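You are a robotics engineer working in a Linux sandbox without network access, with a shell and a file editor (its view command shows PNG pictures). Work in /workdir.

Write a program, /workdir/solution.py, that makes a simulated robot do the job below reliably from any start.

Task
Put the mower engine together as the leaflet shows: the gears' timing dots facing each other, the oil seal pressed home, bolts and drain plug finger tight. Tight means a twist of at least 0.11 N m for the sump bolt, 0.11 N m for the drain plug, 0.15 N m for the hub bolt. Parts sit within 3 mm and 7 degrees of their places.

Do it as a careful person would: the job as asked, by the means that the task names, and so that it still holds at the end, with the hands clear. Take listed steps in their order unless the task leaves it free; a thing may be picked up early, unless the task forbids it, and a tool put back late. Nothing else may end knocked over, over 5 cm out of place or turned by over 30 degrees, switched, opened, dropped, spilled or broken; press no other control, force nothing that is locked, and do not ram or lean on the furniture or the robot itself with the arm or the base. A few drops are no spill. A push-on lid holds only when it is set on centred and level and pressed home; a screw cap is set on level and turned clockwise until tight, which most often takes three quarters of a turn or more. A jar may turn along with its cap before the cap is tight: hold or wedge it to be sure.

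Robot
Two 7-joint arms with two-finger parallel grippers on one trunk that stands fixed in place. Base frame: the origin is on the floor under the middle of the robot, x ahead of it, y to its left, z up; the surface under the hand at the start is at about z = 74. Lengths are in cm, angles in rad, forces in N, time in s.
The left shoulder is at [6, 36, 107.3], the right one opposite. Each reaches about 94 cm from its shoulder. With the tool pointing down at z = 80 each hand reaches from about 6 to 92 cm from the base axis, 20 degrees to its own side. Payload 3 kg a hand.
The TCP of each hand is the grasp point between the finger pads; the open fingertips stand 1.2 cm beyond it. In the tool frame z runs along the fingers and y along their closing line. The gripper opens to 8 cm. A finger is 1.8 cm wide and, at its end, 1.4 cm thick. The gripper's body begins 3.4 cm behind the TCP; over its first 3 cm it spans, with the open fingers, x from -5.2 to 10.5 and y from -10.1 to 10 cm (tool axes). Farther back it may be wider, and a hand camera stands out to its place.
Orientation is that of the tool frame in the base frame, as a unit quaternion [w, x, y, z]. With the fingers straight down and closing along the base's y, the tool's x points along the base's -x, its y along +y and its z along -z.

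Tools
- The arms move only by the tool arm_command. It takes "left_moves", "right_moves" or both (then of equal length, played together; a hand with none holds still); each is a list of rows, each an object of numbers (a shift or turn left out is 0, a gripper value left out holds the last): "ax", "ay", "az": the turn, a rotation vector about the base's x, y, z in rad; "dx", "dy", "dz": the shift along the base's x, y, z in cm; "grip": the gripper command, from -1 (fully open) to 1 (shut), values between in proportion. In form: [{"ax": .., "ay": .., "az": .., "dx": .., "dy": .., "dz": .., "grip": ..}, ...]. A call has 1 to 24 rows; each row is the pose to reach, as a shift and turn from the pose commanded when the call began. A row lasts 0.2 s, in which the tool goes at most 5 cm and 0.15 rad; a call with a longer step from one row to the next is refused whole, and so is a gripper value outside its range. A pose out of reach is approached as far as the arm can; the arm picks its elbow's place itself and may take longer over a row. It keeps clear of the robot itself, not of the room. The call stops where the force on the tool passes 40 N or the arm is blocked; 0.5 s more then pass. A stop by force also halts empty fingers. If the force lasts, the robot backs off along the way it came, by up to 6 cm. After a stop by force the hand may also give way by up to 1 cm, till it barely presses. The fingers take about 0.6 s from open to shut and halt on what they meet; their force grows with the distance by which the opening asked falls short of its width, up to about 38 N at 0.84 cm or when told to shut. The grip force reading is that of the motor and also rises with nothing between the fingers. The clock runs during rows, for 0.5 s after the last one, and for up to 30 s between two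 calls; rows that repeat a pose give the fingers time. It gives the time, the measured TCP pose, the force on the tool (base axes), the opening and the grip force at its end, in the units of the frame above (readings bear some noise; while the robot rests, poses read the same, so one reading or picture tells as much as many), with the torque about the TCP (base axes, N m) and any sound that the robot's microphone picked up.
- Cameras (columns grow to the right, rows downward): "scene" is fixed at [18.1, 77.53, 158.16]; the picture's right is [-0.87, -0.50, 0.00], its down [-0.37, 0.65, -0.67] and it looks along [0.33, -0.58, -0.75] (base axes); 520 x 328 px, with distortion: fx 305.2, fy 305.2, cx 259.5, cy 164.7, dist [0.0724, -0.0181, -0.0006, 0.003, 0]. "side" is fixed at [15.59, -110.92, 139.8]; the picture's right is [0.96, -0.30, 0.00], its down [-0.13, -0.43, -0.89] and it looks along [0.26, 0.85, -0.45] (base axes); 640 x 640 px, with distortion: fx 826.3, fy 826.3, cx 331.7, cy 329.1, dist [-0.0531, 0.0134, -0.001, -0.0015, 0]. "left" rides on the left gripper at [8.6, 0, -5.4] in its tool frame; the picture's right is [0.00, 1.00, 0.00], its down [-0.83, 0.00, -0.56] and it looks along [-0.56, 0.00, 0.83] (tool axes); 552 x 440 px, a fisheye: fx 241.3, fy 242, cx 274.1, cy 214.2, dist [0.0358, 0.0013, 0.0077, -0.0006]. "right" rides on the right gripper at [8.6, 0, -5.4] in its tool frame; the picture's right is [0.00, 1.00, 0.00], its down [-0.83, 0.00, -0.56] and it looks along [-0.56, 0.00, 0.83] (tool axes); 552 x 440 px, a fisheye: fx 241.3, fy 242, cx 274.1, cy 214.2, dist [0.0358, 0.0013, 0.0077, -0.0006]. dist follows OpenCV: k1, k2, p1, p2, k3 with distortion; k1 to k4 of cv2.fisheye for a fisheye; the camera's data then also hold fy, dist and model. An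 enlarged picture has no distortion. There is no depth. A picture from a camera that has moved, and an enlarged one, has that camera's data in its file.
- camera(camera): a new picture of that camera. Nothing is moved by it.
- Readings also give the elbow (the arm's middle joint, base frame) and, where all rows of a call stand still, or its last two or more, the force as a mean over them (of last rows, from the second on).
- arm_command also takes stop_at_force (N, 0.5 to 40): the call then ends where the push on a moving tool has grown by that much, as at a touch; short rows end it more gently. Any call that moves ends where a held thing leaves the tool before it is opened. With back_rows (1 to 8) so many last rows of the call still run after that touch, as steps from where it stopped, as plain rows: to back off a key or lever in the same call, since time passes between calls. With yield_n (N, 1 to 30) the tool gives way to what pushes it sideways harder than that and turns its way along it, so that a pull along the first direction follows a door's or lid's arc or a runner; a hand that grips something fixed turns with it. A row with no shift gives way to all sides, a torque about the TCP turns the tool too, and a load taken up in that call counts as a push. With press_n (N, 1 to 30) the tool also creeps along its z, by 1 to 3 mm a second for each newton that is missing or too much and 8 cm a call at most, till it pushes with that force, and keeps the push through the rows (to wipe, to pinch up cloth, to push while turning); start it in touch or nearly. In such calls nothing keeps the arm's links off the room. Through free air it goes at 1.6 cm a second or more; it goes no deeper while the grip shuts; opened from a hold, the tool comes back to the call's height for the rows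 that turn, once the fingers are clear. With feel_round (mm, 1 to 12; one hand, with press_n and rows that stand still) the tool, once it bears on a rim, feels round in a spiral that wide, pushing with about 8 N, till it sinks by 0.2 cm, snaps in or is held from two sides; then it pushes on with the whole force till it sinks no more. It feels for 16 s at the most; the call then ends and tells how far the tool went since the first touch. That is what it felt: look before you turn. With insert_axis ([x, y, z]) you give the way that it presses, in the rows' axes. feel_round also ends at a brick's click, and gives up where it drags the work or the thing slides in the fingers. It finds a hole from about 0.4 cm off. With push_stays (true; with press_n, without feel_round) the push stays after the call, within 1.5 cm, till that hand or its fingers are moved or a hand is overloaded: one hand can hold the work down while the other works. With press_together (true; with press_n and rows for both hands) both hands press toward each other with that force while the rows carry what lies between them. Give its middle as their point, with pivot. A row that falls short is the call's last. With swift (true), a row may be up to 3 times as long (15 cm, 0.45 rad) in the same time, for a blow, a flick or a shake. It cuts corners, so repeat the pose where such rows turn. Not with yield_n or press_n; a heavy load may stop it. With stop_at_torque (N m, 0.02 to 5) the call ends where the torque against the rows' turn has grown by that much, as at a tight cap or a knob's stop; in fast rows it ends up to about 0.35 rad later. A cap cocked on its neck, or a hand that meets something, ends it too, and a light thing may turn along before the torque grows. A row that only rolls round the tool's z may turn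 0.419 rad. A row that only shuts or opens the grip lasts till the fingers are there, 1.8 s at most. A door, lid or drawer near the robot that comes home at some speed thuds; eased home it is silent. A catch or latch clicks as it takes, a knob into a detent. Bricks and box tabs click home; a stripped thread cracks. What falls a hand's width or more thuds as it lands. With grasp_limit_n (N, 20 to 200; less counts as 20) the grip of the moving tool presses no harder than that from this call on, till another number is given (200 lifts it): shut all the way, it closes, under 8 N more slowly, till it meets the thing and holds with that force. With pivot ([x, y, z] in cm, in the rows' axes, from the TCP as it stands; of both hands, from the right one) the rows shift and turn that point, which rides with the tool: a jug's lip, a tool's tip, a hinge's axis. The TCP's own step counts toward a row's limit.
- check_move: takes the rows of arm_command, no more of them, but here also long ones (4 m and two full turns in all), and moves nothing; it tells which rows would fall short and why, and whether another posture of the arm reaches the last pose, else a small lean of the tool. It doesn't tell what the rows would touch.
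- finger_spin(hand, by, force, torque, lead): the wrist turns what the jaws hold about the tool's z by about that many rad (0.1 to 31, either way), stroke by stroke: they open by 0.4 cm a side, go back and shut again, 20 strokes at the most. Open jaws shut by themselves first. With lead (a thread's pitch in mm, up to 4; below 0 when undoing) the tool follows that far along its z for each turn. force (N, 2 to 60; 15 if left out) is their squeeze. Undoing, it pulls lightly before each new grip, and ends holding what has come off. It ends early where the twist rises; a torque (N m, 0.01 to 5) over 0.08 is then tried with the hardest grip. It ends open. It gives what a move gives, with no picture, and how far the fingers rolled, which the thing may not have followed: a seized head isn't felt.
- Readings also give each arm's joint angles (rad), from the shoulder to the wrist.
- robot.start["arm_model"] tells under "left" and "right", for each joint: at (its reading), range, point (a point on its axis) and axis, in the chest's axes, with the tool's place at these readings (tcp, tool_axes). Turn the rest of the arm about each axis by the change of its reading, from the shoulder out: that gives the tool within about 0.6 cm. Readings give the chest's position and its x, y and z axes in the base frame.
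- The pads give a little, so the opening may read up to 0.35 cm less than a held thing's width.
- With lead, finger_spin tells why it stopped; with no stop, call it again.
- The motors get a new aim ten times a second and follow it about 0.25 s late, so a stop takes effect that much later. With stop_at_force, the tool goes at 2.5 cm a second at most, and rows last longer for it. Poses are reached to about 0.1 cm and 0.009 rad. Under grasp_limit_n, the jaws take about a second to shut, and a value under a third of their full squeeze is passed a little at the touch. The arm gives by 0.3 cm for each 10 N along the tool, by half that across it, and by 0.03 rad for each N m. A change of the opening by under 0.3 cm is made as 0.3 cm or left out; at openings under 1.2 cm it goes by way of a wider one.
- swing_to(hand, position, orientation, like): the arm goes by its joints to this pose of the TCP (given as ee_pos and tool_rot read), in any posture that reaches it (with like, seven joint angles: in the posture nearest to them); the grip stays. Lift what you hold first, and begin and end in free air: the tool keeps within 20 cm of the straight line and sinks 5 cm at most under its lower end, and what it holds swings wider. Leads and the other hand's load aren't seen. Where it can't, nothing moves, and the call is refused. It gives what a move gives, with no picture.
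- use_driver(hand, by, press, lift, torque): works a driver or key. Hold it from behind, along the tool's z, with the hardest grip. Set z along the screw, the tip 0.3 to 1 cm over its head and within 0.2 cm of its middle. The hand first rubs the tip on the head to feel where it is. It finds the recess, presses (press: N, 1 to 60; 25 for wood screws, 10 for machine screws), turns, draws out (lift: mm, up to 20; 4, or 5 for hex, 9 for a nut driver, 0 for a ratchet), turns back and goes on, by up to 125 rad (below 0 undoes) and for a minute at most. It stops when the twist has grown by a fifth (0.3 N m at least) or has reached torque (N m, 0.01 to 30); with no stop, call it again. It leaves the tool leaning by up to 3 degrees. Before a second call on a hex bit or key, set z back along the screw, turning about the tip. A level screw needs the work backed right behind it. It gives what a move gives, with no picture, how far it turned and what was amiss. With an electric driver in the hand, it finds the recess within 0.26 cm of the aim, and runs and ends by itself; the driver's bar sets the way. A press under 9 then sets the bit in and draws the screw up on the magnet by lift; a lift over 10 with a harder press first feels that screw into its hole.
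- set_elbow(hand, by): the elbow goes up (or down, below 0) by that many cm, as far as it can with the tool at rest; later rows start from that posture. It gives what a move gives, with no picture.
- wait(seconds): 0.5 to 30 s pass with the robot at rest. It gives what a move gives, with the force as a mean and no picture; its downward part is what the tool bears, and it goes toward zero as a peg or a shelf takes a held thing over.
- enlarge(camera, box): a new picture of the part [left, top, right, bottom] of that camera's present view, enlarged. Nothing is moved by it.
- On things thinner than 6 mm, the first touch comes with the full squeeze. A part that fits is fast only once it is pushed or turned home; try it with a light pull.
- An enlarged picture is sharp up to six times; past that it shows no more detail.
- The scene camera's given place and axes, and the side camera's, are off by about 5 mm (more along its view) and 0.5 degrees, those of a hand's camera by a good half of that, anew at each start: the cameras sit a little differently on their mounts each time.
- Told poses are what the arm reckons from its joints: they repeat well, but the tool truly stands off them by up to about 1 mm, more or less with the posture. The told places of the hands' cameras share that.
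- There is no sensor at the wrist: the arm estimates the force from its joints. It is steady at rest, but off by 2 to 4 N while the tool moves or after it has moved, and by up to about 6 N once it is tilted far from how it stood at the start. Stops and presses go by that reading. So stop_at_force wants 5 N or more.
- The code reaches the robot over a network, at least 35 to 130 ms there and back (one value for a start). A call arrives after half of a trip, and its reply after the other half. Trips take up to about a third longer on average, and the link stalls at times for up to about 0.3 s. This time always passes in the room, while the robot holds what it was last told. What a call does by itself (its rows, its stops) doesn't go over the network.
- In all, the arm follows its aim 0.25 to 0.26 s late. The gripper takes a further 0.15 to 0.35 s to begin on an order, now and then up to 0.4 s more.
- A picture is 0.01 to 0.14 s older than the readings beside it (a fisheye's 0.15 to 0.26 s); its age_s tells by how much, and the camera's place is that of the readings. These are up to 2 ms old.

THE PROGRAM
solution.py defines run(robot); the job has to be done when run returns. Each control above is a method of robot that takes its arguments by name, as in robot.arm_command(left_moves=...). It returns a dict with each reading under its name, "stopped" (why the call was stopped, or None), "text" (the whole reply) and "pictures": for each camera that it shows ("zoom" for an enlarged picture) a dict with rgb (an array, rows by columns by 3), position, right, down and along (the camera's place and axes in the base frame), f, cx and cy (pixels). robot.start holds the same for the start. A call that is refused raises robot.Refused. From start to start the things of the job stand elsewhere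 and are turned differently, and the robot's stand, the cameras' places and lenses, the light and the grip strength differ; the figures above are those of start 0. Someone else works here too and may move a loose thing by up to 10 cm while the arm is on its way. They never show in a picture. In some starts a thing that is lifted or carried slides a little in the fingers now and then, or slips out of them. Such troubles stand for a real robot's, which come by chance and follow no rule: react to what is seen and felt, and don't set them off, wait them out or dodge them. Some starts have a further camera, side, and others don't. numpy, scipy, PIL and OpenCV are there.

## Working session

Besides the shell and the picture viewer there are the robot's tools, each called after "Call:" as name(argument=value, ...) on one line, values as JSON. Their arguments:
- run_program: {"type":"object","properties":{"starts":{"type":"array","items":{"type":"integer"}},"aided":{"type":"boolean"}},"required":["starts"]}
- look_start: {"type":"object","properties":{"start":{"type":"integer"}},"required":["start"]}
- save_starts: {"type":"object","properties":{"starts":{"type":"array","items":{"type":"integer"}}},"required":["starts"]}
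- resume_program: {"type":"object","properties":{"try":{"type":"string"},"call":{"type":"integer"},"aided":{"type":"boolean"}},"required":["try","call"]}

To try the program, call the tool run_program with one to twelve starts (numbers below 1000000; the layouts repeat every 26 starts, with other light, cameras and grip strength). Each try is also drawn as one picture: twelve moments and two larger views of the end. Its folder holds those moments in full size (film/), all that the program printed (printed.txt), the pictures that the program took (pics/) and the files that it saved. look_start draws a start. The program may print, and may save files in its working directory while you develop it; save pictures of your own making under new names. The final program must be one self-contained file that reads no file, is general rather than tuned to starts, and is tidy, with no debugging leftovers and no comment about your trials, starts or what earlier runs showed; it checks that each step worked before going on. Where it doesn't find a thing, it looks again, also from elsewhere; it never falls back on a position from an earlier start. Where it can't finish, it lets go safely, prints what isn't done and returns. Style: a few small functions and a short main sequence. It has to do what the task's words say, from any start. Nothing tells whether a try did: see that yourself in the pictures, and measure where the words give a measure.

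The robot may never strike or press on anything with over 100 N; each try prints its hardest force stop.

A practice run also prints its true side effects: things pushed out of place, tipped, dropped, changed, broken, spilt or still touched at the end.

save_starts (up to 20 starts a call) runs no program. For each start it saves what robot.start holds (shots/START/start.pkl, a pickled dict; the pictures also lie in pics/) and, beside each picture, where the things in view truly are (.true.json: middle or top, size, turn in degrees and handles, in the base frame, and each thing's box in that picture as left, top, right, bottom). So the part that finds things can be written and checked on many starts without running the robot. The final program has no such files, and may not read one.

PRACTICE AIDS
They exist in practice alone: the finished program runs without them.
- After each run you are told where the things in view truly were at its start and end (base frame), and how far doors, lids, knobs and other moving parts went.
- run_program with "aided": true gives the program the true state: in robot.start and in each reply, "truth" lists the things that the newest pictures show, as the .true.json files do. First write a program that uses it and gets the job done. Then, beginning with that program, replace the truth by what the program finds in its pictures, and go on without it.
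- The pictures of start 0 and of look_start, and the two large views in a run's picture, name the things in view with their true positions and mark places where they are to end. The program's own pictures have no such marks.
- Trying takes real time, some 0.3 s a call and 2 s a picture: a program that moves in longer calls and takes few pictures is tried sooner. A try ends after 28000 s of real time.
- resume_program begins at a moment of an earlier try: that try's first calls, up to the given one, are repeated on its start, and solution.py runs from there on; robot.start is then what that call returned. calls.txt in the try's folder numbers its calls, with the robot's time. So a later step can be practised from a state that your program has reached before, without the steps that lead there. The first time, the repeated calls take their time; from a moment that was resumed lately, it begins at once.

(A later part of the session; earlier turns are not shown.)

```bash
cd /workdir; cat src/e_planning.py
```

```text
# ------------------------------------------------------------------------------------- planning

BENCH_LEVEL, CRUISE = 74, 34
Fit = collections.namedtuple('Fit', 'seats mouth tips width drop spins play', defaults=(24, .8))
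FITS = {  # where a part sits and first meets the engine; how it is gripped, and how far it may slide down by itself
    'crank gear': Fit([(0, 0, 7)], 18.15, 1.28, 3.1, 6, 1),
    'camshaft': Fit([(*CAM, 2.4)], 4.1, 6.2, 1.44, .3, 1),
    'strainer': Fit([(*STRAINER, 5.8)], 7.22, 1.9, 2, .3),
    'governor gear': Fit([(*GOVERNOR, 7)], 10, 1.3, 1.6, .6, 16),
    'washer': Fit([(0, 0, 9.2)], 18.15, .05, 3.8, 6),
    'spool': Fit([(*GOVERNOR, 9.05)], 10, .45, 1.3, .4),
    'dowel': Fit([(*at, 6.8) for at in DOWEL_HOLES], 8, 1.45, 1, .2),
    'gasket': Fit([(0, 0, 8)], 9.2, -.7, .87, .95, 1),
    'cover': Fit([(0, 0, 8.12)], 16.6, 3.5, 4.36, .3, 1),
    'sump bolt': Fit([(*at, 7.72) for at in BOLT_HOLES], 11.1, 4.5, 1.25, 2.2, 24, 1.2),
    'drain plug': Fit([(*DRAIN, 11.2)], 11.6, 1.45, 1.7, .2, 6),
    'seal': Fit([(0, 0, 18.1)], 18.15, .05, 3.38, .2),
    'pulley': Fit([(0, 0, 13.9)], 18.15, .6, 4.8, 1),
    'hub': Fit([(0, 0, 15.7)], 18.15, 1.9, 5.2, .3),
    'hub bolt': Fit([(0, 0, 17.6)], 18.9, 2.65, 1.6, .6),
}
THREADED = ('sump bolt', 'drain plug', 'hub bolt')
COVER_WEIGHT = (-1.6, 2.4, 0)
Grasps = collections.namedtuple('Grasps', 'tools cost width opening')
Plan = collections.namedtuple('Plan', 'cost hand grasp width opening fetch_joints seat seat_joints')


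class Thing:
    """A part, a fixture or an unknown obstacle, and where it is."""

    def __init__(self, kind, frame, model=None):
        self.kind, self.frame, self.model = kind, frame, model or MODELS[kind]
        self.seated = False

    @property
    def place(self):
        return self.frame[:3, 3]

    @property
    def middle(self):
        return carry(self.frame, self.model.height / 2 * Z)

    @property
    def lying(self):
        return tilt_of(self.frame) > .6

    @property
    def round(self):
        return FITS[self.kind].spins == 24 and self.kind not in THREADED

    def rolls(self, frame):
        """The frame with each turn that a hexagon head may have."""
        return frame @ spins(60)[range(-5, 5) if self.kind in THREADED else [0]]

    def blocks(self):
        """Upright prisms from the floor up that cover the thing."""
        lean = math.sin(tilt_of(self.frame))
        for prism in self.model.prisms:
            ends = carry(self.frame, [(x, y, z) for x, y, _ in prism.circles for z in (prism.low, prism.high)])
            radii = np.repeat(prism.circles[:, 2], 2) + .1 * isinstance(prism, Gear)
            circles = np.c_[ends[:, :2], radii][::1 if lean > .1 else 2]
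            yield Prism(circles, 0, (ends[:, 2] + lean * radii).max(), None if lean > .1 else prism.wall)

    def corners(self, margin):
        """Points round the thing, to aim a picture at."""
        middles = carry(self.frame, [(x, y, z) for prism in self.model.prisms for x, y, _ in prism.circles
                                     for z in (prism.low, prism.high)])
        radii = np.array([r for prism in self.model.prisms for r in prism.circles[:, 2] for _ in range(2)])
        ways = np.r_[np.eye(3), -np.eye(3)] @ self.frame[:3, :3].T
        reach = radii[:, None] * [1, 1, 0, 1, 1, 0] + margin
        return (middles[:, None] + reach[..., None] * ways).reshape(-1, 3)


@functools.cache
def hand_skin(opening):
    """Points on the hand, each with the room that it needs."""
    pads = Model(fingers(opening)).skin(.35)
    return np.r_[np.c_[pads, np.where(pads[:, 2] > -1, .03, .12)], np.c_[BODY_SKIN, np.full(len(BODY_SKIN), .3)]]


def sides(blocks, points, reach):
    """For each block near the points: the block, which points, and their level distance from it."""
    low, high = points.min(0) - reach, points.max(0) + reach
    for block in blocks:
        if block.high > low[2] and (abs(np.clip(block.middle, low[:2], high[:2]) - block.middle) < block.radius).all():
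            near = np.flatnonzero(points[:, 2] < block.high + reach)
            near = near[(abs(points[near, :2] - block.middle) < block.radius + reach).all(1)]
            side = block.beside(points[near])
            yield block, near, np.maximum(side, -side - block.wall) if block.wall else side


def crowding(blocks, points, room):
    """A cost for each set of points: it grows as they near the blocks, and is inf where one lacks its room."""
    count, size = points.shape[:2]
    points, cost = points.reshape(-1, 3), np.zeros(count)
    for block, near, side in sides(blocks, points, 2 + room.max()):
        above, gaps = points[near, 2] - block.high, np.full(count, 9.)
        np.minimum.at(gaps, near // size, np.hypot(np.maximum(side, 0), np.maximum(above, 0)) - room[near % size])
        cost += np.where(gaps < 0, np.inf, np.exp(-abs(gaps) / .4))
    return cost


def hand_crowding(blocks, tools, opening):
    """The crowding of the open hand in each pose; a few of its points weed out most poses first."""
    skin, costs = hand_skin(opening), np.zeros(len(tools))
    for points in (skin[::23], skin):
        free = np.isfinite(costs)
        costs[free] = crowding(blocks, spread(tools[free], points), points[:, 3]) if free.any() else 0
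    return costs


def lift_needed(blocks, points, room):
    """How far each set of points has to rise for every point to have its room above the blocks."""
    count, size = points.shape[:2]
    points, lift = points.reshape(-1, 3), np.zeros(count)
    for block, near, side in sides(blocks, points, room.max()):
        need = room[near % size]
        np.maximum.at(lift, near // size, (side < need) * (block.high + need - points[near, 2]))
    return lift


def spread(tools, points):
    return points[:, :3] @ tools[:, :3, :3].mT + tools[:, None, :3, 3]


def raised(frames, lifts):
    frames = frames.copy()
    frames[..., 2, 3] += lifts
    return frames


def spins(count):
    return np.array([flat(0, 0, 0, k * 2 * math.pi / count) for k in range(count)])


def upright_grasp(tips, tilt):
    """The tool over the z axis, leaning about its closing line, with its lowest corner at a height."""
    low, aside = 1.2 * math.cos(tilt) + .9 * abs(math.sin(tilt)), 1.2 * abs(math.sin(tilt)) - .9 * math.cos(tilt)
    return pose((math.copysign(max(aside, 0), tilt), 0, tips + low), turn(tilt * Y)) @ DOWN


def band_grips(gasket):
    """Frames on the gasket's band, away from its ears, with their y axis across it."""
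    rim, out = next(gasket.prisms[0].outlines(.8))
    middles = rim - out * gasket.prisms[0].wall / 2
    free = np.min([ear.beside(middles) for ear in gasket.prisms[1:]], 0) > .9
    return np.array([flat(*at, heading(way) + side * math.pi / 2)
                     for at, way in zip(middles[free], out[free]) for side in (-1, 1)])


def standing_grasps(thing):
    fit = FITS[thing.kind]
    for tilt in np.radians([0, 15, -15, 30, -30, 40, -40, 50, -50]):
        sides = spins(12)[1::2] if thing.kind in THREADED else spins(24)
        tools = (band_grips(thing.model) if thing.kind == 'gasket' else sides) @ upright_grasp(fit.tips, tilt)
        sag = .6 * abs(tools[:, :3, 1] @ np.cross(COVER_WEIGHT, Z)) * (thing.kind == 'cover')
        yield Grasps(tools, 2 * abs(tilt) + sag, fit.width, fit.width + .9)


def lying_grasps(thing, floor):
    """Grasps of a bolt, by its shank or its head, that leave its tip free."""
    shank, flange = thing.model.prisms[1:3]
    local = inv(flat(*thing.place[:2], floor + .08, heading(thing.frame[:3, 2]))) @ thing.frame
    crest, face = carry(local, (0, 0, flange.low))[0] - flange.radius * local[2, 2], carry(local, (0, 0, flange.high))
    for lean in np.radians([50, 40, 30, 15, 0]):
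        grasps = upright_grasp(0, lean) @ spins(2)
        corner = carry(grasps[0], (-.9, 0, 1.2))[0]
        if shank.high > 4:
            x = crest - .2 - corner - (2 * flange.radius - .2) * math.tan(lean)
            yield Grasps(inv(local) @ flat(x, 0) @ grasps, 2 * abs(lean - .4), 2 * shank.radius, 2 * shank.radius + .9)
        if lean:
            x, z = face[0] + .1 + 1.8 * math.cos(lean) - corner, max(0, face[2] - 1.8 * math.sin(lean))
            width = FITS[thing.kind].width
            yield Grasps(inv(local) @ flat(x, 0, z) @ grasps, 1.5 + 2 * abs(lean - .6), width, width + .9)


def pinched(tools, points, margin):
    """Which of the points lie between the pads, grown by a margin, and their span along the closing line."""
    x, y, z = np.moveaxis(spread(inv(tools), points), -1, 0)
    between = (abs(x) < .9 + margin) & (z < 1.2 + margin)
    return between, np.where(between, y, 9).min(1), np.where(between, y, -9).max(1)


def rough_grasps(thing, floor, chance, count=1200):
    """Random grasps across and along a thing, however it rests; they are good enough to shift it."""
    along, skew, lean, roll, offset, lift = chance.uniform(-1, 1, (6, count, 1))
    side, length, lying = np.arange(count)[:, None] % 6, thing.model.height, thing.lying
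    yaw, endwise = math.pi * (side + skew), (side < 2) & lying
    skew, roll = lying * np.where(endwise, .15, .8) * skew ** 3, lying * np.where(endwise, .15, .45) * roll ** 3
    yaw = heading(thing.frame[:3, 2]) + skew + math.pi * (side + endwise / 2) if lying else yaw
    tools = np.tile(np.eye(4), (count, 1, 1))
    tools[:, :3, :3] = axes = turn(yaw * Z) @ turn(roll * X) @ turn(.95 * lean * Y) @ DOWN[:3, :3]
    tools[:, :3, 3] = carry(thing.frame, (.5 + .55 * along) * length * Z) + .9 * offset * axes[..., 0] - .6 * axes[..., 2]
    lowest = floor + .08 + abs(axes[:, 2]) @ (.9, 2.4, 1.2)
    tools[:, 2, 3] = np.maximum(lowest + lying * .5 * lift[:, 0] ** 4, tools[:, 2, 3] * (not lying))
    skin = carry(thing.frame, thing.model.skin(max(.25, thing.model.radius / 10)))
    (_, low, high), (_, firm_low, firm_high) = pinched(tools, skin, .12), pinched(tools, skin, -.12)
    tools[:, :3, 3] += axes[..., 1] * ((low + high) / 2)[:, None]
    held = length * pinched(tools, carry(thing.frame, np.linspace(0, length, 50)[:, None] * Z), -.05)[0].mean(1)
    costs = (3 * abs(np.sin(2 * skew)) + abs(lean) + 3 * abs(roll) + abs(along) + endwise)[:, 0] + 1.5 / (held + .05)
    firm = (held > min(.25, length / 4)) & (firm_high - firm_low > high - low - .1 - .5 * abs(skew[:, 0]))
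    firm &= (skin @ axes[..., 2].T).min(0) - (tools[:, :3, 3] * axes[..., 2]).sum(1) > -3.1
    openings = np.ceil((high - low + .45) / .25) * .25
    for opening in np.unique(openings[firm & (openings < 8)]):
        some = firm & (openings == opening)
        yield Grasps(inv(thing.frame) @ tools[some], costs[some], None, opening)


class Scene:
    """What is known of the bench, and the hands that work on it."""

    def __init__(self, hands):
        self.hands, self.things, self.level = hands, [], BENCH_LEVEL
        self.bench = self.case = self.bare = None
        self.just_seen, self.setbacks, self.chance = False, 0, np.random.default_rng(0)

    def place_engine(self, bench):
        self.bench, self.level, self.case = bench, bench[2, 3], Thing('case', bench, CASE)
        self.things = [self.case, Thing('racks', bench, RACKS)]

    def loose(self, *kinds):
        return [thing for thing in self.things if thing.kind in (kinds or FITS) and not thing.seated]

    def seats(self, kind):
        """The seats for a kind of part that are still empty."""
        seats = [self.bench @ flat(*at) for at in FITS[kind].seats]
        return [seat for seat in seats if not any(
            thing.kind == kind and thing.seated and norm((thing.frame - seat)[:2, 3]) < 1 for thing in self.things)]

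    def whim(self, size=None):
        """Random costs that grow with the setbacks, so that a failed way isn't just tried again."""
        return self.setbacks * self.chance.random(size)

    def blocks(self, but=None):
        top = box(-200, 200, -200, 200, 0, self.level)
        return [top, *(block for thing in self.things if thing is not but for block in thing.blocks())]

    def screens(self, but=None):
        return [(thing.model, thing.frame) for thing in self.things if thing is not but]

    def floor(self, point):
        """The height of what a loose thing at this point rests on."""
        return self.level + PLATE.high * (PLATE.beside(carry(inv(self.bench), point)) < .3)

    def perch(self, hand, tools):
        """The poses at cruising height above these; far ones are drawn in a little."""
        tools, out = raised(tools, self.level + CRUISE - tools[..., 2, 3]), tools[..., :2, 3] - hand.arm.shoulder[:2]
        tools[..., :2, 3] -= unit(out) * np.clip(norm(out, axis=-1, keepdims=True) - 74, 0, 5)
        return tools

    def reach(self, hand, tools, costs, blocks):
        """Adds the arm's strain to the costs of tool poses; gives the postures at cruising height too."""
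        costs, joints, open_ones = costs.copy(), np.zeros((len(tools), 7)), np.flatnonzero(np.isfinite(costs))
        if len(open_ones):
            tools = tools[open_ones]
            low, strain = hand.arm.postures(tools)
            halfway, between = hand.arm.solve(raised(tools, self.level + 14 - tools[:, 2, 3]), low, 12)
            joints[open_ones], above = hand.arm.solve(self.perch(hand, tools), halfway, 20)
            balls, other_shoulder = hand.arm.balls(low), disc(20, 0, 200, at=hand.arm.shoulder[:2] * (1, -1))
            crowd = crowding([other_shoulder, *blocks], balls, np.full(balls.shape[1], 6.))
            costs[open_ones] += strain + (between + above) / 2 + crowd
        return costs, joints

    def releases(self, tools, fit, blocks):
        """The lowest free tool poses above these, and their costs."""
        skin = hand_skin(fit.width + fit.play)
        lifts = lift_needed(blocks, spread(tools, skin), skin[:, 3] + .1)
        tools = raised(tools, lifts)
        cost = np.where(lifts > fit.drop, np.inf, .3 * lifts + 3 * np.maximum(0, -tools[:, 2, 0] - .3))
        cost[lifts <= fit.drop] += hand_crowding(blocks, tools[lifts <= fit.drop], fit.width + fit.play)
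        return tools, cost

    def fetches(self, thing, anyhow=False):
        """For each hand and each set of grasps: what they cost, and the postures above them."""
        blocks = self.blocks(thing if thing.lying or anyhow else None)
        floor = self.floor(thing.middle)
        if anyhow and thing.model.radius < 5:
            families = rough_grasps(thing, floor, self.chance)
        else:
            families = lying_grasps(thing, floor) if thing.lying else standing_grasps(thing)
        for grasps in families:
            tools = thing.frame @ grasps.tools
            crowd = grasps.cost + hand_crowding(blocks, tools, grasps.opening)
            crowd[crowd > np.sort(crowd)[:80][-1]] = np.inf
            for hand in self.hands:
                yield hand, grasps, *self.reach(hand, tools, crowd + self.whim() + self.whim(len(tools)), blocks)

    def plan(self, thing, seat):
        """The best way for one hand to bring a thing to a seat, or None."""
        fit, blocks, best = FITS[thing.kind], self.blocks(thing), Plan(np.inf, *[None] * 7)
        for hand, grasps, fetch, joints in self.fetches(thing):
            if fetch.min() < best.cost:
                count = len(fetch) if fit.spins == 1 else 2 if thing.lying else 1
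                some = np.repeat([k for k in fetch.argsort()[:count] if fetch[k] < best.cost], fit.spins)
                tools = seat @ np.tile(spins(fit.spins), (len(some) // fit.spins, 1, 1)) @ grasps.tools[some]
                tools, cost = self.releases(tools, fit, blocks)
                cost, end_joints = self.reach(hand, tools, cost + fetch[some], blocks)
                k = cost.argmin()
                if cost[k] < best.cost:
                    grasp = grasps.tools[some[k]]
                    best = Plan(cost[k], hand, grasp, *grasps[2:], joints[some[k]], tools[k] @ inv(grasp), end_joints[k])
        return best if best.hand else None

    def plan_upright(self, tips, opening, sweep=0):
        """The best hand, pose and posture with the fingertips at a point and room to turn clockwise by sweep."""
        tools, blocks = pose(tips + 1.2 * Z) @ spins(36) @ DOWN, self.blocks()
        crowd, options = hand_crowding(blocks, tools, opening), []
        windows = (np.arange(36)[:, None] - np.arange(-1, math.ceil(sweep / rad(10)) + 1)) % 36
        for hand in self.hands:
            costs, joints = self.reach(hand, tools, crowd, blocks)
            jumps = abs(np.diff(joints[windows], axis=1)).max((1, 2)) > .6
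            costs = np.where(jumps, np.inf, costs[windows].max(1) + costs[windows].mean(1))
            k = costs.argmin()
            options.append((costs[k] + .3 * (abs(hand.tool[1, 3]) > 55), hand, tools[k], joints[k]))
        cost, *way = min(options, key=lambda option: option[0])
        if cost == np.inf:
            raise Trouble('no hand gets there')
        return way

    def plan_turning(self, tips, opening):
        """As plan_upright, with the widest stroke that there is room for."""
        for sweep in np.radians([120, 100, 80, 60, 40]):
            with contextlib.suppress(Trouble):
                return *self.plan_upright(tips, opening, sweep - rad(10)), sweep
        raise Trouble('no hand has room to turn')

    def clearings(self, thing):
        """Spots of bare bench top, the roomiest and handiest first."""
        spots = self.bare
        room = np.min([block.beside(spots) + 4 * (block.high < self.level + 4) for block in self.blocks(thing)[1:]], 0)
        worth = 2 * np.minimum(room, thing.model.radius + 11) - .08 * norm(spots - thing.place, axis=1)
        worth -= .15 * abs(spots[:, 0] - 52) + .1 * abs(spots[:, 1])
        chosen = []
        for spot in spots[np.argsort(-worth)]:
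            if len(chosen) < 5 and all(norm(spot - other) > 9 for other in chosen):
                chosen.append(spot)
        return chosen

    def holds(self, thing):
        """The best few ways to take hold of a thing anyhow; hard places get a longer search."""
        options = []
        for patience in range(20):
            options += [(costs.min(), hand, grasps.tools[k], *grasps[2:], joints[k])
                        for hand, grasps, costs, joints in self.fetches(thing, True)
                        for k in [costs.argmin()] if costs[k] < np.inf]
            if thing.model.radius > 5 or any(option[0] < 3.5 + patience / 4 for option in options):
                break
        return sorted(options, key=lambda option: option[0])[:3]

    def plan_shift(self, thing, seat):
        """A way to set a thing down at a place from where it can be brought to its seat, or None."""
        start, blocks = thing.frame, self.blocks(thing)
        foot = pose((*thing.middle[:2], self.floor(thing.middle) if thing.lying else thing.place[2]))
        for cost, hand, grasp, width, opening, joints in self.holds(thing):
            for spot in self.clearings(thing):
                frames = pose(spot) @ spins(12) @ inv(foot) @ start
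                costs, ends = self.reach(hand, frames @ grasp, hand_crowding(blocks, frames @ grasp, opening + .5), blocks)
                for k in np.argsort(costs + abs(ends - joints).max(1) / 4)[:min(3, np.isfinite(costs).sum())]:
                    thing.frame = frames[k]
                    onward, thing.frame = self.plan(thing, seat), start
                    if onward:
                        return Plan(cost + onward.cost, hand, grasp, width, opening, joints, frames[k], ends[k])
        return None
```

```bash
cd /workdir; cat src/g_survey.py src/h_recognise.py; cat dev/prelude.py dev/full.py
```

```text
# --------------------------------------------------------------------------------------- survey

def vantage(scene, hands, eye, points, tilts=(0, 15), height=CRUISE):
    """Take a picture of the points from about above eye, with the hand that gets there most easily."""
    options = []
    for hand in hands:
        ways = grid(tilts, range(0, 360, 30), (0, 7, 14))
        back = unit(hand.arm.shoulder[:2] + (45, 0) - eye[:2])
        tools = np.array([pose(axes=turn(rad(yaw) * Z) @ turn(rad(tilt) * Y)) @ DOWN for tilt, yaw, _ in ways])
        tools[:, :2, 3] = eye[:2] + ways[:, 2:] * back - (tools @ hand.camera)[:, :2, 3]
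        tools[:, 2, 3] = scene.level + height
        framed = np.array([hand.framed(hand.view_from(tool).pixels(points)).mean() for tool in tools])
        costs, joints = scene.reach(hand, tools, 10 * (1 - framed) + ways[:, 2] / 4, scene.blocks())
        costs += .3 * abs(joints - hand.reading('joint angles')).max(1)
        k = costs.argmin()
        options.append((costs[k] + .8 * (abs(hand.tool[1, 3]) > 55), hand, tools[k], joints[k]))
    cost, hand, tool, joints = min(options, key=lambda option: option[0])
    if cost == np.inf:
        raise Trouble('no hand can look there')
    fly(scene, hand, tool, joints)
    if height < CRUISE or hand.opening < 7.5:
        hand.move(tool, grip=8)
    return hand.look(points)


def peek(scene, thing, margin):
    """Take a slanting picture of a thing, from a side where little hides it."""
    eyes, points = ring(thing.middle + 26 * Z, 13), thing.corners(0)[::3] + .1 * Z
    hidden = [np.any([model.hides(carry(inv(frame), points), carry(inv(frame), eye))
                      for model, frame in scene.screens(thing)], 0).mean() for eye in eyes]
    costs = 10 * np.array(hidden) + norm(eyes[:, :2] - (45, 0), axis=1) / 20 + scene.whim(len(eyes))
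    return vantage(scene, scene.hands, eyes[costs.argmin()], thing.corners(margin), (0, 15, -15), 27)


def ring(middle, radius):
    return middle + radius * spins(12)[:, :3, 0]


def spot_case(views):
    """The bench frame, roughly: the crankcase stands on the largest patch of yellow."""
    xs, ys = np.arange(20, 100, .5), np.arange(-55, 55, .5)
    spots, yellow = grid(xs, ys, [BENCH_LEVEL]), 0
    for view in views:
        red, green, blue = view.sample(view.pixels(spots).reshape(len(xs), -1, 2)).reshape(-1, 3).T
        yellow += (green - blue > np.maximum(.27 * green, 2.5 * abs(red - green))) & view.sees(spots)
    mass = cv2.GaussianBlur(cv2.blur(np.minimum(yellow, 1).astype('f4').reshape(len(xs), -1), (44, 39)), (0, 0), 6)
    frames = [flat(*spots[mass.argmax()], yaw) @ flat(*-PLATE.middle) for yaw in np.linspace(-.3, .3, 11)]
    frame = likeliest(CASE, views, frames, grid(*[np.linspace(-9, 9, 55)] * 2, (-1, 0, 1)), .33, pull=.005)
    return refine(CASE, views, frame, (.5, .5, .5, 0, 0, .03), .5)


def find_case(scene):
    views = [hand.look() for hand in scene.hands]
    for y in (0, -25, 25, None):
        frame, share = spot_case(views)
        if share > .45:
            return frame
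        if y is not None:
            vantage(scene, scene.hands, np.array([45, y]), ring(np.array([55, y, BENCH_LEVEL]), 20))
            views = [min(scene.hands, key=lambda hand: abs(hand.tool[1, 3] - y)).look()]
    raise Trouble('the engine is not in sight')


def fit_mount(views, bench):
    """The bench frame from pictures of the crankcase from several sides; corrects the views' mount."""
    shifts, rows, seen = grid(*[np.linspace(-1.8, 1.8, 25)] * 2, np.linspace(-1.5, 1.5, 5)), [.3 * np.eye(6)[3:]], [0 * Z]
    for view in views:
        frame = likeliest(CASE, [view], [bench], shifts, .2, pull=.01)
        frame, share = refine(CASE, [view], frame, (.3, .3, .5, 0, 0, .02), .3)
        rows.append(3 * share ** 2 * np.c_[np.eye(3), -view.told[:3, :3]])
        seen.append(3 * share ** 2 * (frame - bench)[:3, 3])
    shift, mount = np.linalg.lstsq(np.concatenate(rows), np.concatenate(seen))[0].reshape(2, 3)
    for view in views:
        view.set_mount(view.mount + np.r_[mount, 0, 0, 0])
    frame, share = refine(CASE, views, shifted(bench, shift), (.5, .5, .5, 0, 0, .02, .3, .3, .5, .008, .008, .008), .3)
    if share < .5:
        raise Trouble('the engine does not show clearly')
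    return frame


def pad_offset(view, tool, opening):
    """How far from their true place the camera sees the dark faces of the finger pads."""
    pads = Model([box(side * (opening / 2 + .066), side * (opening / 2 + 1.005), -.5, 1, 0, .75, seen='top')
                  for side in (-1, 1)], .05)
    frame = tool @ pose(axes=np.c_[Y, Z, X])
    near = likeliest(pads, [view], [frame], grid(*[np.linspace(-.4, .4, 17)] * 3), .05, pull=.1)
    seen, share = refine(pads, [view], near, (.2, .2, .2), .12)
    return (seen - frame)[:3, 3] * (share > .6)


def calibrate(scene):
    """Correct the cameras' mounts by the crankcase and the fingers; gives the bench frame and the pictures."""
    frames, pictures, middle = [], [], carry(scene.bench, (-1, 2, 8))
    for hand in scene.hands:
        views = [vantage(scene, [hand], middle + aside, ring(middle, 11), [tilt], 27)
                 for aside, tilt in (((-17, 0, 0), -10), ((0, 13, 0), 0), ((-2, 0, 0), 35), ((0, -13, 0), 0))]
        frame, whole = fit_mount(views, scene.bench), hand.look()
        for _ in range(5):
            offset = pad_offset(View(whole.lens, views[0].mount), hand.tool, hand.opening)
            views[0].mount[:3] -= offset @ whole.told[:3, :3]
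            frame = refine(CASE, views, frame, (.2, .2, .2, 0, 0, .005, 0, 0, 0, .005, .005, .005), .2)[0]
        hand.mount = views[0].mount
        frames.append(frame)
        pictures += views
    return flat(*np.mean(frames, 0)[:3, 3], heading(np.mean(frames, 0)[:3, 0])), pictures


def overview(scene):
    """Pictures of the whole work area; after setbacks they are taken from other places."""
    spots = [(x, y, 0) for y, xs in ((-33, (-4, 16)), (-8, (16, -4)), (16, (-4, 16)), (41, (16, -4))) for x in xs]
    eyes = np.array(spots) * (1.6, 1.2, 0) - (7.6, 0, 0) + np.clip(3 * (scene.whim((8, 3)) - scene.whim((8, 3))), -7, 7)
    views = []
    for eye, spot in zip(carry(scene.bench, eyes), carry(scene.bench, spots)):
        with contextlib.suppress(Trouble):
            views.append(vantage(scene, scene.hands, eye, ring(spot, 20)))
    return views


# ---------------------------------------------------------------------------------- recognition

GREY = (.01, .03)
HUES = {'strainer': (.165, .35), 'washer': (.16, .33), 'sump bolt': (.11, .44), 'spool': (.28, .42),
        'seal': (.265, .12), 'hub': (.61, 0), 'governor gear': (-.245, -.24), 'camshaft': (.064, .167),
        'gasket': (.4, .05)}
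HOLDERS = {'washer': [(-13.5, -21.3, 1.4)], 'gasket': [(9.7, -29, 1.2)], 'drain plug': [(-5.97, -37.3, 3.53)],
           'camshaft': [(9, 31.2, .4)]}
ROLLERS = (*THREADED, 'dowel', 'strainer', 'spool')
LEAFLET = Model([box(k, 26.4 - k, -21, 21, 0, min(26.6, 2 * k + 2), seen='') for k in range(13)])


def chart(scene, step):
    """A grid of spots over the bench top."""
    xs, ys = np.arange(-24, 52, step), np.arange(-54, 74, step)
    return carry(scene.bench, grid(xs, ys, [0])).reshape(len(xs), len(ys), 3)


def gather(views, images, points):
    """The pictures' values at the points, one layer for each view; nan where a view doesn't tell."""
    values = np.full((len(views), *points.shape[:-1]), np.nan, 'f4')
    for layer, view, image in zip(values, views, images):
        pixels = view.pixels(points)
        inside = view.covers(pixels)
        u, v = (pixels[inside] + .5).astype(int).T
        layer[inside] = image[v, u]
    return values


def average(values, axis=0, least=1):
    return np.nansum(values, axis) / np.maximum(np.isfinite(values).sum(axis), least)


def widened(mask, cells):
    size = 2 * math.ceil(cells) + 1
    return cv2.dilate(mask.astype('u1'), cv2.getStructuringElement(cv2.MORPH_ELLIPSE, (size, size))) > 0


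def flesh(model, frame):
    """Some points of a resting model that show its own colour from above."""
    if tilt_of(frame) > .6:
        return carry(frame, grid((-.15, .15), (-.15, .15), np.linspace(.3, model.height - .3, 8)))
    points = np.concatenate([rim - out * min(prism.wall or prism.radius, .7) / 2 + prism.high * Z
                             for prism in model.prisms for rim, out in [next(Prism.outlines(prism, .5))]])
    points = points[~model.hides(points + .2 * Z, 500 * Z)] - .05 * Z
    return carry(frame, points[::1 + len(points) // 50])


def resting_poses(kind):
    """The ways that a part may rest, with its middle above the origin."""
    model = MODELS[kind]
    ways = [(np.eye(4), 60 if model.radius > 5 else 1)] * (kind not in THREADED)
    ways += [(model.on_side, 30)] if kind in ROLLERS else []
    for frame, count in ways:
        yield spins(count) @ shifted(frame, -carry(frame, model.height / 2 * Z) * [1, 1, 0])


def halo(thing, views, tints):
    """How much the surroundings of a thing have its colour."""
    screens = [(thing.model, thing.frame)]
    return average(np.concatenate([tint[view.outlined(screens, .8) & ~view.outlined(screens, .35)]
                                   for view, tint in zip(views, tints)]))


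class Survey:
    """Pictures of the bench, and what in them is not yet explained."""

    def __init__(self, scene, views):
        self.scene, self.views = scene, views
        self.hidden = [view.outlined(view.screens, .5) for view in views]
        self.spots = chart(scene, .5)
        self.bare = (gather(views, self.masked([view.green for view in views]), self.spots) > 0).any(0)
        self.top = Prism(self.spots[~widened(~self.bare, 2)] * (1, 1, 0), 0, 0)
        self.explain([(Model([prism for prism in model.prisms if prism is not PLATE]), frame)
                      for model, frame in scene.screens()])

    def masked(self, images):
        return [np.where(hidden, np.nan, image) for hidden, image in zip(self.hidden, images)]

    def explain(self, screens, margin=.2):
        self.hidden = [hidden | view.outlined(screens, margin) for view, hidden in zip(self.views, self.hidden)]

    def add(self, thing):
        self.scene.things.append(thing)
        self.explain([(thing.model, thing.frame)], .2 if thing.kind in MODELS else 1)

    def near(self, point):
        return [view for view in self.views if view.covers(view.pixels(point), 10)]

    def find_leaflet(self):
        """The leaflet stands where a straight edge of its width bounds the bare top."""
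        bare = cv2.GaussianBlur(self.bare.astype('f4'), (0, 0), 1)
        outside = np.r_[grid((-1.5, -.5), np.linspace(-21, 21, 15)), grid((.5, 2, 4), (-23, -21.7, 21.7, 23))]
        inside = np.r_[grid((.5, 1.5), np.linspace(-19, 19, 15)), grid((.5, 2, 4), (-20.3, -19, 19, 20.3))]
        places, options = grid(np.arange(12, 44, .5), np.arange(-24, 24, .5)), []
        for yaw in np.radians(np.arange(-30, 31, 1.5)):
            cells = ((places[:, None] + np.r_[outside, inside] @ turn(yaw * Z)[:2, :2].T + (24.25, 54.25)) * 2).astype(int)
            values = bare[tuple(np.moveaxis(np.clip(cells, 0, np.array(bare.shape) - 1), -1, 0))]
            scores = values[:, :len(outside)].mean(1) - values[:, len(outside):].mean(1)
            options.append((scores.max(), flat(*places[scores.argmax()], 0, yaw)))
        score, frame = max(options, key=lambda option: option[0])
        if score > .35:
            self.add(Thing('leaflet', self.scene.bench @ frame, LEAFLET))

    def sightings(self, kind, images):
        """Poses in which the pictures' colours and edges suggest a part."""
        model = MODELS[kind]
        step = np.clip(model.radius / 8, .3, .7)
        spots = chart(self.scene, step)
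        spots[..., 2] = self.scene.floor(spots)
        for frames in resting_poses(kind):
            probe = min(flesh(model, frames[0]), key=lambda point: norm(point[:2]))
            tinted = average(gather(self.views, images, spots + probe[2] * Z)) > .4
            shifts = spots[widened(tinted, norm(probe[:2]) / step)]
            shifts = shifts[self.top.beside(shifts) < 1]
            scores = np.array([average(gather(self.views, images, flesh(model, frame) + shifts[:, None]), (0, 2), 16)
                               for frame in frames])
            some = scores.max(0, initial=0) > .3
            shifts, scores = shifts[some], scores[:, some]
            edges = np.full((len(self.views), *scores.shape), np.nan)
            for layer, view in zip(edges, self.views):
                seen = view.covers(view.pixels(shifts + probe), 10)
                if seen.any():
                    centre = shifts[seen].mean(0)
                    layer[:, seen] = search(model, [view], pose(centre) @ frames, shifts[seen] - centre, step)
            scores += average(edges)
            for _ in range(3 if model.radius > 3 else 10):
                if scores.max(initial=0) > .6:
                    k, j = np.unravel_index(scores.argmax(), scores.shape)
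                    yield shifted(frames[k], shifts[j])
                    scores[:, norm(shifts - shifts[j], axis=1) < max(1.2, model.height / 3)] = 0

    def confirm(self, thing, tint):
        """Take a close look at a doubtful sighting."""
        views = [peek(self.scene, thing, 2.5)]
        locate(self.scene, thing, views, 1., math.pi if thing.lying else .2)
        share, tints = locate(self.scene, thing, views, .3), [views[0].likeness(HUES.get(thing.kind, GREY))]
        tint = max(tint, average(gather(views, tints, flesh(thing.model, thing.frame)), None))
        self.rating = share, tint, halo(thing, views, tints)
        return share * tint ** .25 * (1 - halo(thing, views, tints) / 2) > .52 and not self.buried(thing)

    def buried(self, thing):
        points = carry(thing.frame, thing.model.skin(.5))
        return np.mean(np.any([model.distance(carry(inv(frame), points)) < -.25 for model, frame in self.scene.screens()], 0)) > .1

    def find(self, kind, former):
        """Add the missing parts of a kind to the scene; they may be in a holder or where they were before."""
        scene, options = self.scene, []
        tints = [view.likeness(HUES.get(kind, GREY)) for view in self.views]
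        fresh = self.masked(tints)
        known = former + [scene.bench @ flat(*at) for at in HOLDERS.get(kind, [])]
        for k, frame in enumerate([*known, *self.sightings(kind, fresh)]):
            thing, new = Thing(kind, frame), k >= len(known)
            if views := self.near(thing.middle):
                share = locate(scene, thing, views, .6, .55 if kind == 'drain plug' else .2)
                tint = average(gather(self.views, fresh if new else tints, flesh(thing.model, thing.frame)), None, 16)
                options.append((share * tint ** .5 * (1 - (new and halo(thing, self.views, tints))), thing, new, tint))
        self.log = sorted(options, key=lambda option: -option[0])
        doubted = []
        for score, thing, new, tint in self.log:
            others = [other.middle for other in scene.loose(kind) + doubted if other.lying == thing.lying]
            wanted = len(scene.loose(kind)) < len(scene.seats(kind)) and len(doubted) < 5 and score > .2
            if wanted and not (new and self.buried(thing)) and all(norm(thing.middle - at) > 1.1 for at in others):
                if score > (.6 if new else .5) or self.confirm(thing, tint):
                    self.add(thing)
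                else:
                    doubted.append(thing)

    def find_rest(self):
        """Whatever else stands on the bench becomes an obstacle, as high as the pictures allow."""
        scene, odd = self.scene, self.masked([~view.green for view in self.views])
        solid = np.array([average(gather(self.views, odd, self.spots + z * Z)) > .9 for z in np.arange(.3, 6, .5)])
        heights = .5 + .5 * np.cumprod(solid, 0).sum(0)
        taken = solid[0] & ~self.bare & (self.top.beside(self.spots) < 0) & (scene.floor(self.spots) == scene.level)
        taken = widened(~widened(~taken, 1), 1)
        tiles = cv2.connectedComponents(taken.astype('u1'))[1] + 1000 * (self.spots[..., :2] // 5 @ (1, 100))
        for tile in np.unique(tiles[taken]):
            cells = taken & (tiles == tile)
            outline = np.pad(hull(self.spots[cells] * (1, 1, 0), 4), ((0, 0), (0, 1)), constant_values=.4)
            scene.things.append(Thing('obstacle', pose(scene.level * Z), Model([Prism(outline, 0, heights[cells].max(), seen='')])))
        scene.bare = self.spots[::4, ::4][(self.bare & (self.top.beside(self.spots) < -6))[::4, ::4]]


def take_stock(scene, views=()):
    """Look over the whole bench, and note anew where all loose things are."""
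    views, former = [*views, *overview(scene)], scene.loose()
    scene.things = [thing for thing in scene.things if thing.seated or thing.kind in ('case', 'racks')]
    survey = Survey(scene, views)
    survey.find_leaflet()
    for kind in sorted(FITS, key=lambda kind: (kind in ('hub bolt', 'dowel'), -MODELS[kind].radius)):
        if scene.seats(kind):
            survey.find(kind, [thing.frame for thing in former if thing.kind == kind])
    for gear in scene.loose(*DOTS):
        read_dot(scene, gear, survey.near(gear.middle))
    survey.find_rest()
    scene.just_seen = True


def check_bench(scene, view):
    """Raise Trouble if the picture shows bare bench top where a loose part should be."""
    for thing in scene.loose():
        points = flesh(thing.model, thing.frame)
        if view.sees(points, scene.screens(thing)).mean() > .8 and average(gather([view], [view.green], points), None) > .85:
            raise Trouble(f'the {thing.kind} has been moved')


# ===================================================================================== DEV ONLY
import pickle, time, os, sys, traceback
_print = print
def print(*a, **k):
    with open('log.txt', 'a') as g: _print(*a, file=g)
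    if a and str(a[0]).startswith(('TROUBLE', 'Not done', 'Done', 'SUM')): _print(*a, flush=True)
np.set_printoptions(precision=3, suppress=True, linewidth=200)
def _show(T): return f'{T[:3,3]-_S["origin"]} yaw {np.degrees(heading(T[:3,0])):.1f} axis {T[:3,2]}'
_S = dict(origin=np.zeros(3), n=0, k=0, fits=[], verbose=True)
class Logged:
    def __init__(s, robot, start=None):
        s._r, s.Refused, s.start = robot, robot.Refused, start or robot.start
    def __getattr__(s, name):
        f = getattr(s._r, name)
        def call(**kw):
            try: r = f(**kw)
            except s.Refused as e:
                print('   REFUSED', name, {k: v for k, v in kw.items() if not k.endswith('moves')}, e); raise
            _S['n'] += 1; _S['last'] = r if 't' in r else _S.get('last', {})
            if name in ('enlarge', 'camera'):
                if r.get('truth'):
                    with open('truth.pkl', 'ab') as g: pickle.dump((_S['n'], r['truth']), g)
                for p in r['pictures'].values(): p['call'] = _S['n']
                return r
            h = kw.get('hand') or ('left' if 'left_moves' in kw else 'right')
            notes = [l for l in r['text'].split('\n') if not l.startswith(('left_', 'right_', 't:', 'chest', 'stops so')) and 'joints allow' not in l]
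            if name == 'check_move': print('   check', notes); return r
            if _S['verbose'] or notes:
                R = Rotation.from_quat(np.roll(r[h + '_tool_rot'], -1)).as_matrix()
                rows = kw.get(h + '_moves'); opt = {k: v for k, v in kw.items() if not k.endswith('moves') and k not in ('hand', 'position', 'orientation', 'like')}
                ask = '' if not rows else f'{len(rows)}x' + str([round(rows[-1].get(k, 0), 2) for k in ('dx', 'dy', 'dz', 'ax', 'ay', 'az')]) + (f' g{4-4*rows[-1]["grip"]:.1f}' if 'grip' in rows[-1] else '')
                jd = f' dq {np.abs(np.array(kw["like"])-r[h+"_joint angles"]).max():.2f} q {r[h+"_joint angles"]}' if 'like' in kw else ''
                print(f'   {_S["n"]} t{r["t"]:.0f} {name[:5]} {h[0]} {ask} {opt or ""} -> {np.round(np.array(r[h+"_ee_pos"])-_S["origin"],2).tolist()} side {np.degrees(heading(R[:,0])):.0f} tilt {np.degrees(np.arccos(min(1,-R[2,2]))):.1f} F{r[h+"_wrist_force"]} M{r[h+"_ft_torque"]} o{r[h+"_opening"]} g{r[h+"_grasp_force"]}{jd}', *[n[:260] for n in notes])
            return r
        return call
def _name(model):
    return next((k for k, m in MODELS.items() if m is model), 'case' if model is CASE else 'other')
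def _overlay(view, model, T, screens):
    im = np.ascontiguousarray((255 * (view.rgb / 255.) ** .7).astype('u1'))
    P, n, _ = view.model_edges(model, T, screens)
    if len(P):
        px = view.pixels(P); sc = view.scale(T[:3, 3]); off, ok = view.match(px, n, max(2, .05 * sc))
        for u, o, f in zip(px, off, ok):
            cv2.circle(im, (int(u[0] * 16), int(u[1] * 16)), 14, (0, 255, 0) if f and abs(o) < max(1, .025 * sc) else (255, 0, 255), -1, cv2.LINE_AA, 4)
    return im
_refine = refine
def refine(model, views, frame, slack, reach=.3, screens=(), *a, **k):
    T, share = _refine(model, views, frame, slack, reach, screens, *a, **k)
    if _S.get('quiet'): return T, share
    _S['k'] += 1; tag = f'fit_{_S["n"]:04d}_{_S["k"]:03d}_{_name(model).replace(" ", "")}'
    print(f'  {tag} share {share:.2f} at {_show(T)} moved {T[:3,3]-frame[:3,3]} turned {np.degrees(rotation_between(frame,T))}')
    cv2.imwrite(tag + '.jpg', _overlay(views[-1], model, T, screens)[..., ::-1], [1, 85])
    return T, share
_look = Hand.look
def _logged_look(s, *a, **k):
    v = _look(s, *a, **k)
    with open('views.pkl', 'ab') as f: pickle.dump(dict(call=_S['n'], hand=s.name, tool=s.tool, opening=s.opening, mount=s.mount.copy(), lens={k: x for k, x in v.lens.items() if k != 'rgb'}), f)
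    return v
Hand.look = _logged_look
def truth(robot, *names):
    r = robot.camera(camera='scene')
    seen = {(t['name'], tuple(t['centre'])): t for t in (r.get('truth') or [])}
    print('  TRUTH', [(t['name'], np.round(np.array(t['centre']) - _S['origin'], 2).tolist(), t['yaw'] + 90, t['tilt']) for t in seen.values() if any(n in t['name'] for n in names)])
def checkpoint(scene, **extra):
    things = [(t.kind, t.frame, t.seated, None if t.kind != 'obstacle' else [(p.circles, p.low, p.high) for p in t.model.prisms]) for t in scene.things]
    pickle.dump(dict(n=_S['n'], bench=scene.bench, bare=scene.bare, things=things, mounts=[h.mount for h in scene.hands], extra=extra), open(f'state_{_S["n"]:04d}.pkl', 'wb'))
    print('CHECKPOINT', _S['n'], extra)
def load_scene(st, hands):
    for h, m in zip(hands, st['mounts']): h.mount = m
    scene = Scene(hands); scene.place_engine(st['bench']); scene.bare = st.get('bare')
    for kind, frame, seated, prisms in st['things'][2:]:
        t = Thing(kind, frame, LEAFLET if kind == 'leaflet' else prisms and Model([Prism(*p, seen='') for p in prisms])); t.seated = seated; scene.things.append(t)
    return scene
def restore(robot, path):
    st = pickle.load(open(path, 'rb')); _S['n'] = st['n']; _S['origin'] = st['bench'][:3, 3]
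    robot = Logged(robot, pickle.load(open(os.path.dirname(path) + '/start.pkl', 'rb')))
    readings = dict(robot.start); hands = [Hand(robot, n, readings) for n in ('left', 'right')]
    scene = load_scene(st, hands)
    hands[0].call('wait', seconds=.5)
    for h in hands: h.aim = h.tool
    return robot, scene
def _arg(a): return f'{a.kind}@{np.round(a.middle - _S["origin"], 1).tolist()}' if isinstance(a, Thing) else a if isinstance(a, str) else f'{a.hand.name} cost {a.cost:.1f} w{a.width}' if isinstance(a, Plan) else f'{a:.2f}' if isinstance(a, float) else ''
def _trace(name, after=None):
    f = globals()[name]
    def g(scene, *a):
        print('>>', name, _S['n'], f't{_S.get("last", {}).get("t", 0):.0f}', *map(_arg, a)); r = f(scene, *a)
        if after: after(scene, r, *a)
        return r
    globals()[name] = g
def _done(scene, r, *a):
    truth(scene.hands[0].robot, '' if not a else (a[0] if isinstance(a[0], str) else a[0].kind).split()[0]) if _S.get('aided') else 0
    checkpoint(scene, after=list(map(_arg, a)))
def _stock(scene, r, *a):
    print('STOCK', [_arg(t) + 'L' * t.lying for t in scene.things[2:] if not t.seated and t.kind != 'obstacle'], sum(t.kind == 'obstacle' for t in scene.things)); checkpoint(scene, after='stock')
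_trace('install', _done); _trace('tighten', _done); _trace('press_seal', _done); _trace('take_stock', _stock)
_trace('gauge', lambda scene, r, hand, thing, *a: print(f'GAUGE {thing.kind} {r:.2f} z {thing.place[2]-scene.level:.2f}'))
_trace('approach', lambda scene, r, *a: r or print('REPLAN'))
for _n in ('pick', 'insert', 'make_way', 'set_down', 'push', 'withdraw'): _trace(_n)
_place = Scene.place_engine
def _p(s, b): _S['origin'] = b[:3, 3]; print('BENCH', b[:3, 3], np.degrees(heading(b[:3, 0]))); _place(s, b)
Scene.place_engine = _p
def _quietly(f):
    def g(*a, **k):
        q = _S.get('quiet'); _S['quiet'] = True
        try: return f(*a, **k)
        finally: _S['quiet'] = q
    return g
Survey.find = _quietly(Survey.find); calibrate = _quietly(calibrate); find_case = _quietly(find_case)
_confirm = Survey.confirm
def _c(s, thing, *a):
    _S['quiet'] = False; r = _confirm(s, thing, *a); _S['quiet'] = True; print('CONFIRM', _arg(thing) + 'L' * thing.lying, r, [round(float(e[0]), 2) for e in s.log if e[1] is thing], np.round(s.rating, 2)); return r
Survey.confirm = _c
_run = run
def begin(robot):
    pickle.dump({k: v for k, v in robot.start.items()} | {'pictures': {k: v for k, v in robot.start['pictures'].items() if k in ('left', 'right')}}, open('start.pkl', 'wb'))
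    _S['aided'] = bool(robot.start.get('truth'))
    return Logged(robot)
def run(robot):
    try: _run(begin(robot))
    except Exception: print('TROUBLE crash', _tb())
    print('SUM', f't{_S["last"]["t"]:.0f}', _S['n'], 'calls', [l.strip()[9:] for l in open('log.txt') if l.startswith('Trouble')])
def _tb():
    t, e, tb = sys.exc_info()
    return f'{t.__name__}: {e} @ ' + ' < '.join(f'{f.name}:{f.lineno}' for f in traceback.extract_tb(tb)[::-1] if f.name != 'g')[:300]
ATTEMPTS = 3
```

```bash
cd /workdir; for s in 0 5 9 12; do echo == $s; grep -nE '^(>> install|Trouble|GAUGE|REPLAN|>> make_way)' runs/039_start$s/log.txt | cut -d: -f2- | tr '\n' ';' | cut -c1-2500; echo; done
```

```text
== 0
>> install 70 t180 crank gear;GAUGE crank gear 0.06 z 7.06;>> install 100 t229 camshaft;GAUGE camshaft 0.06 z 2.46;>> install 129 t268 strainer;GAUGE strainer 0.06 z 5.86;>> install 159 t311 governor gear;GAUGE governor gear 0.07 z 7.07;>> install 191 t357 washer;GAUGE washer 0.09 z 9.29;>> install 220 t400 spool;GAUGE spool 0.07 z 9.12;>> install 251 t446 dowel;GAUGE dowel 0.10 z 6.90;>> install 284 t497 dowel;GAUGE dowel 0.12 z 6.92;>> install 318 t550 gasket;GAUGE gasket 0.01 z 8.01;>> install 347 t595 cover;GAUGE cover 0.11 z 8.23;>> install 387 t664 sump bolt;GAUGE sump bolt 0.03 z 7.75;>> install 417 t724 sump bolt;Trouble: the sump bolt does not go in.;>> install 514 t885 sump bolt;GAUGE sump bolt -0.02 z 7.70;>> install 545 t936 sump bolt;>> make_way 545 t936  ;Trouble: the sump bolt does not go in.;>> install 668 t1136 sump bolt;Trouble: the sump bolt does not go in.;>> install 760 t1293 sump bolt;Trouble: the sump bolt does not go in.;

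== 5
>> install 75 t192 crank gear;GAUGE crank gear -0.07 z 6.93;>> install 105 t238 camshaft;GAUGE camshaft 0.04 z 2.44;>> install 137 t285 strainer;GAUGE strainer 0.06 z 5.86;>> install 163 t323 governor gear;Trouble: the fingers missed the governor gear.;>> install 197 t409 governor gear;GAUGE governor gear 0.08 z 7.08;>> install 225 t449 washer;GAUGE washer 3.93 z 13.13;Trouble: the washer sits 3.9 cm too high.;>> install 289 t583 washer;Trouble: the washer is not in sight.;>> install 324 t682 washer;Trouble: the washer is not in sight.;

== 9
>> install 74 t177 crank gear;GAUGE crank gear 0.71 z 7.71;Trouble: the crank gear sits 0.7 cm too high.;>> install 122 t256 crank gear;Trouble: the crank gear is not seen in its place.;>> install 169 t389 crank gear;Trouble: the crank gear is not seen in its place.;

== 12
>> install 74 t182 crank gear;GAUGE crank gear 0.14 z 7.14;>> install 103 t223 camshaft;GAUGE camshaft 0.08 z 2.48;>> install 132 t260 strainer;GAUGE strainer 0.04 z 5.84;>> install 160 t301 governor gear;GAUGE governor gear 0.01 z 7.01;>> install 193 t348 washer;GAUGE washer -0.01 z 9.19;>> install 221 t389 spool;GAUGE spool 0.06 z 9.11;>> install 250 t429 dowel;GAUGE dowel 0.05 z 6.85;>> install 283 t481 dowel;GAUGE dowel 0.02 z 6.82;>> install 314 t527 gasket;Trouble: the gasket does not go in.;>> install 407 t684 gasket;Trouble: the gasket does not go in.;>> install 497 t825 gasket;Trouble: the gasket does not go in.;
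```

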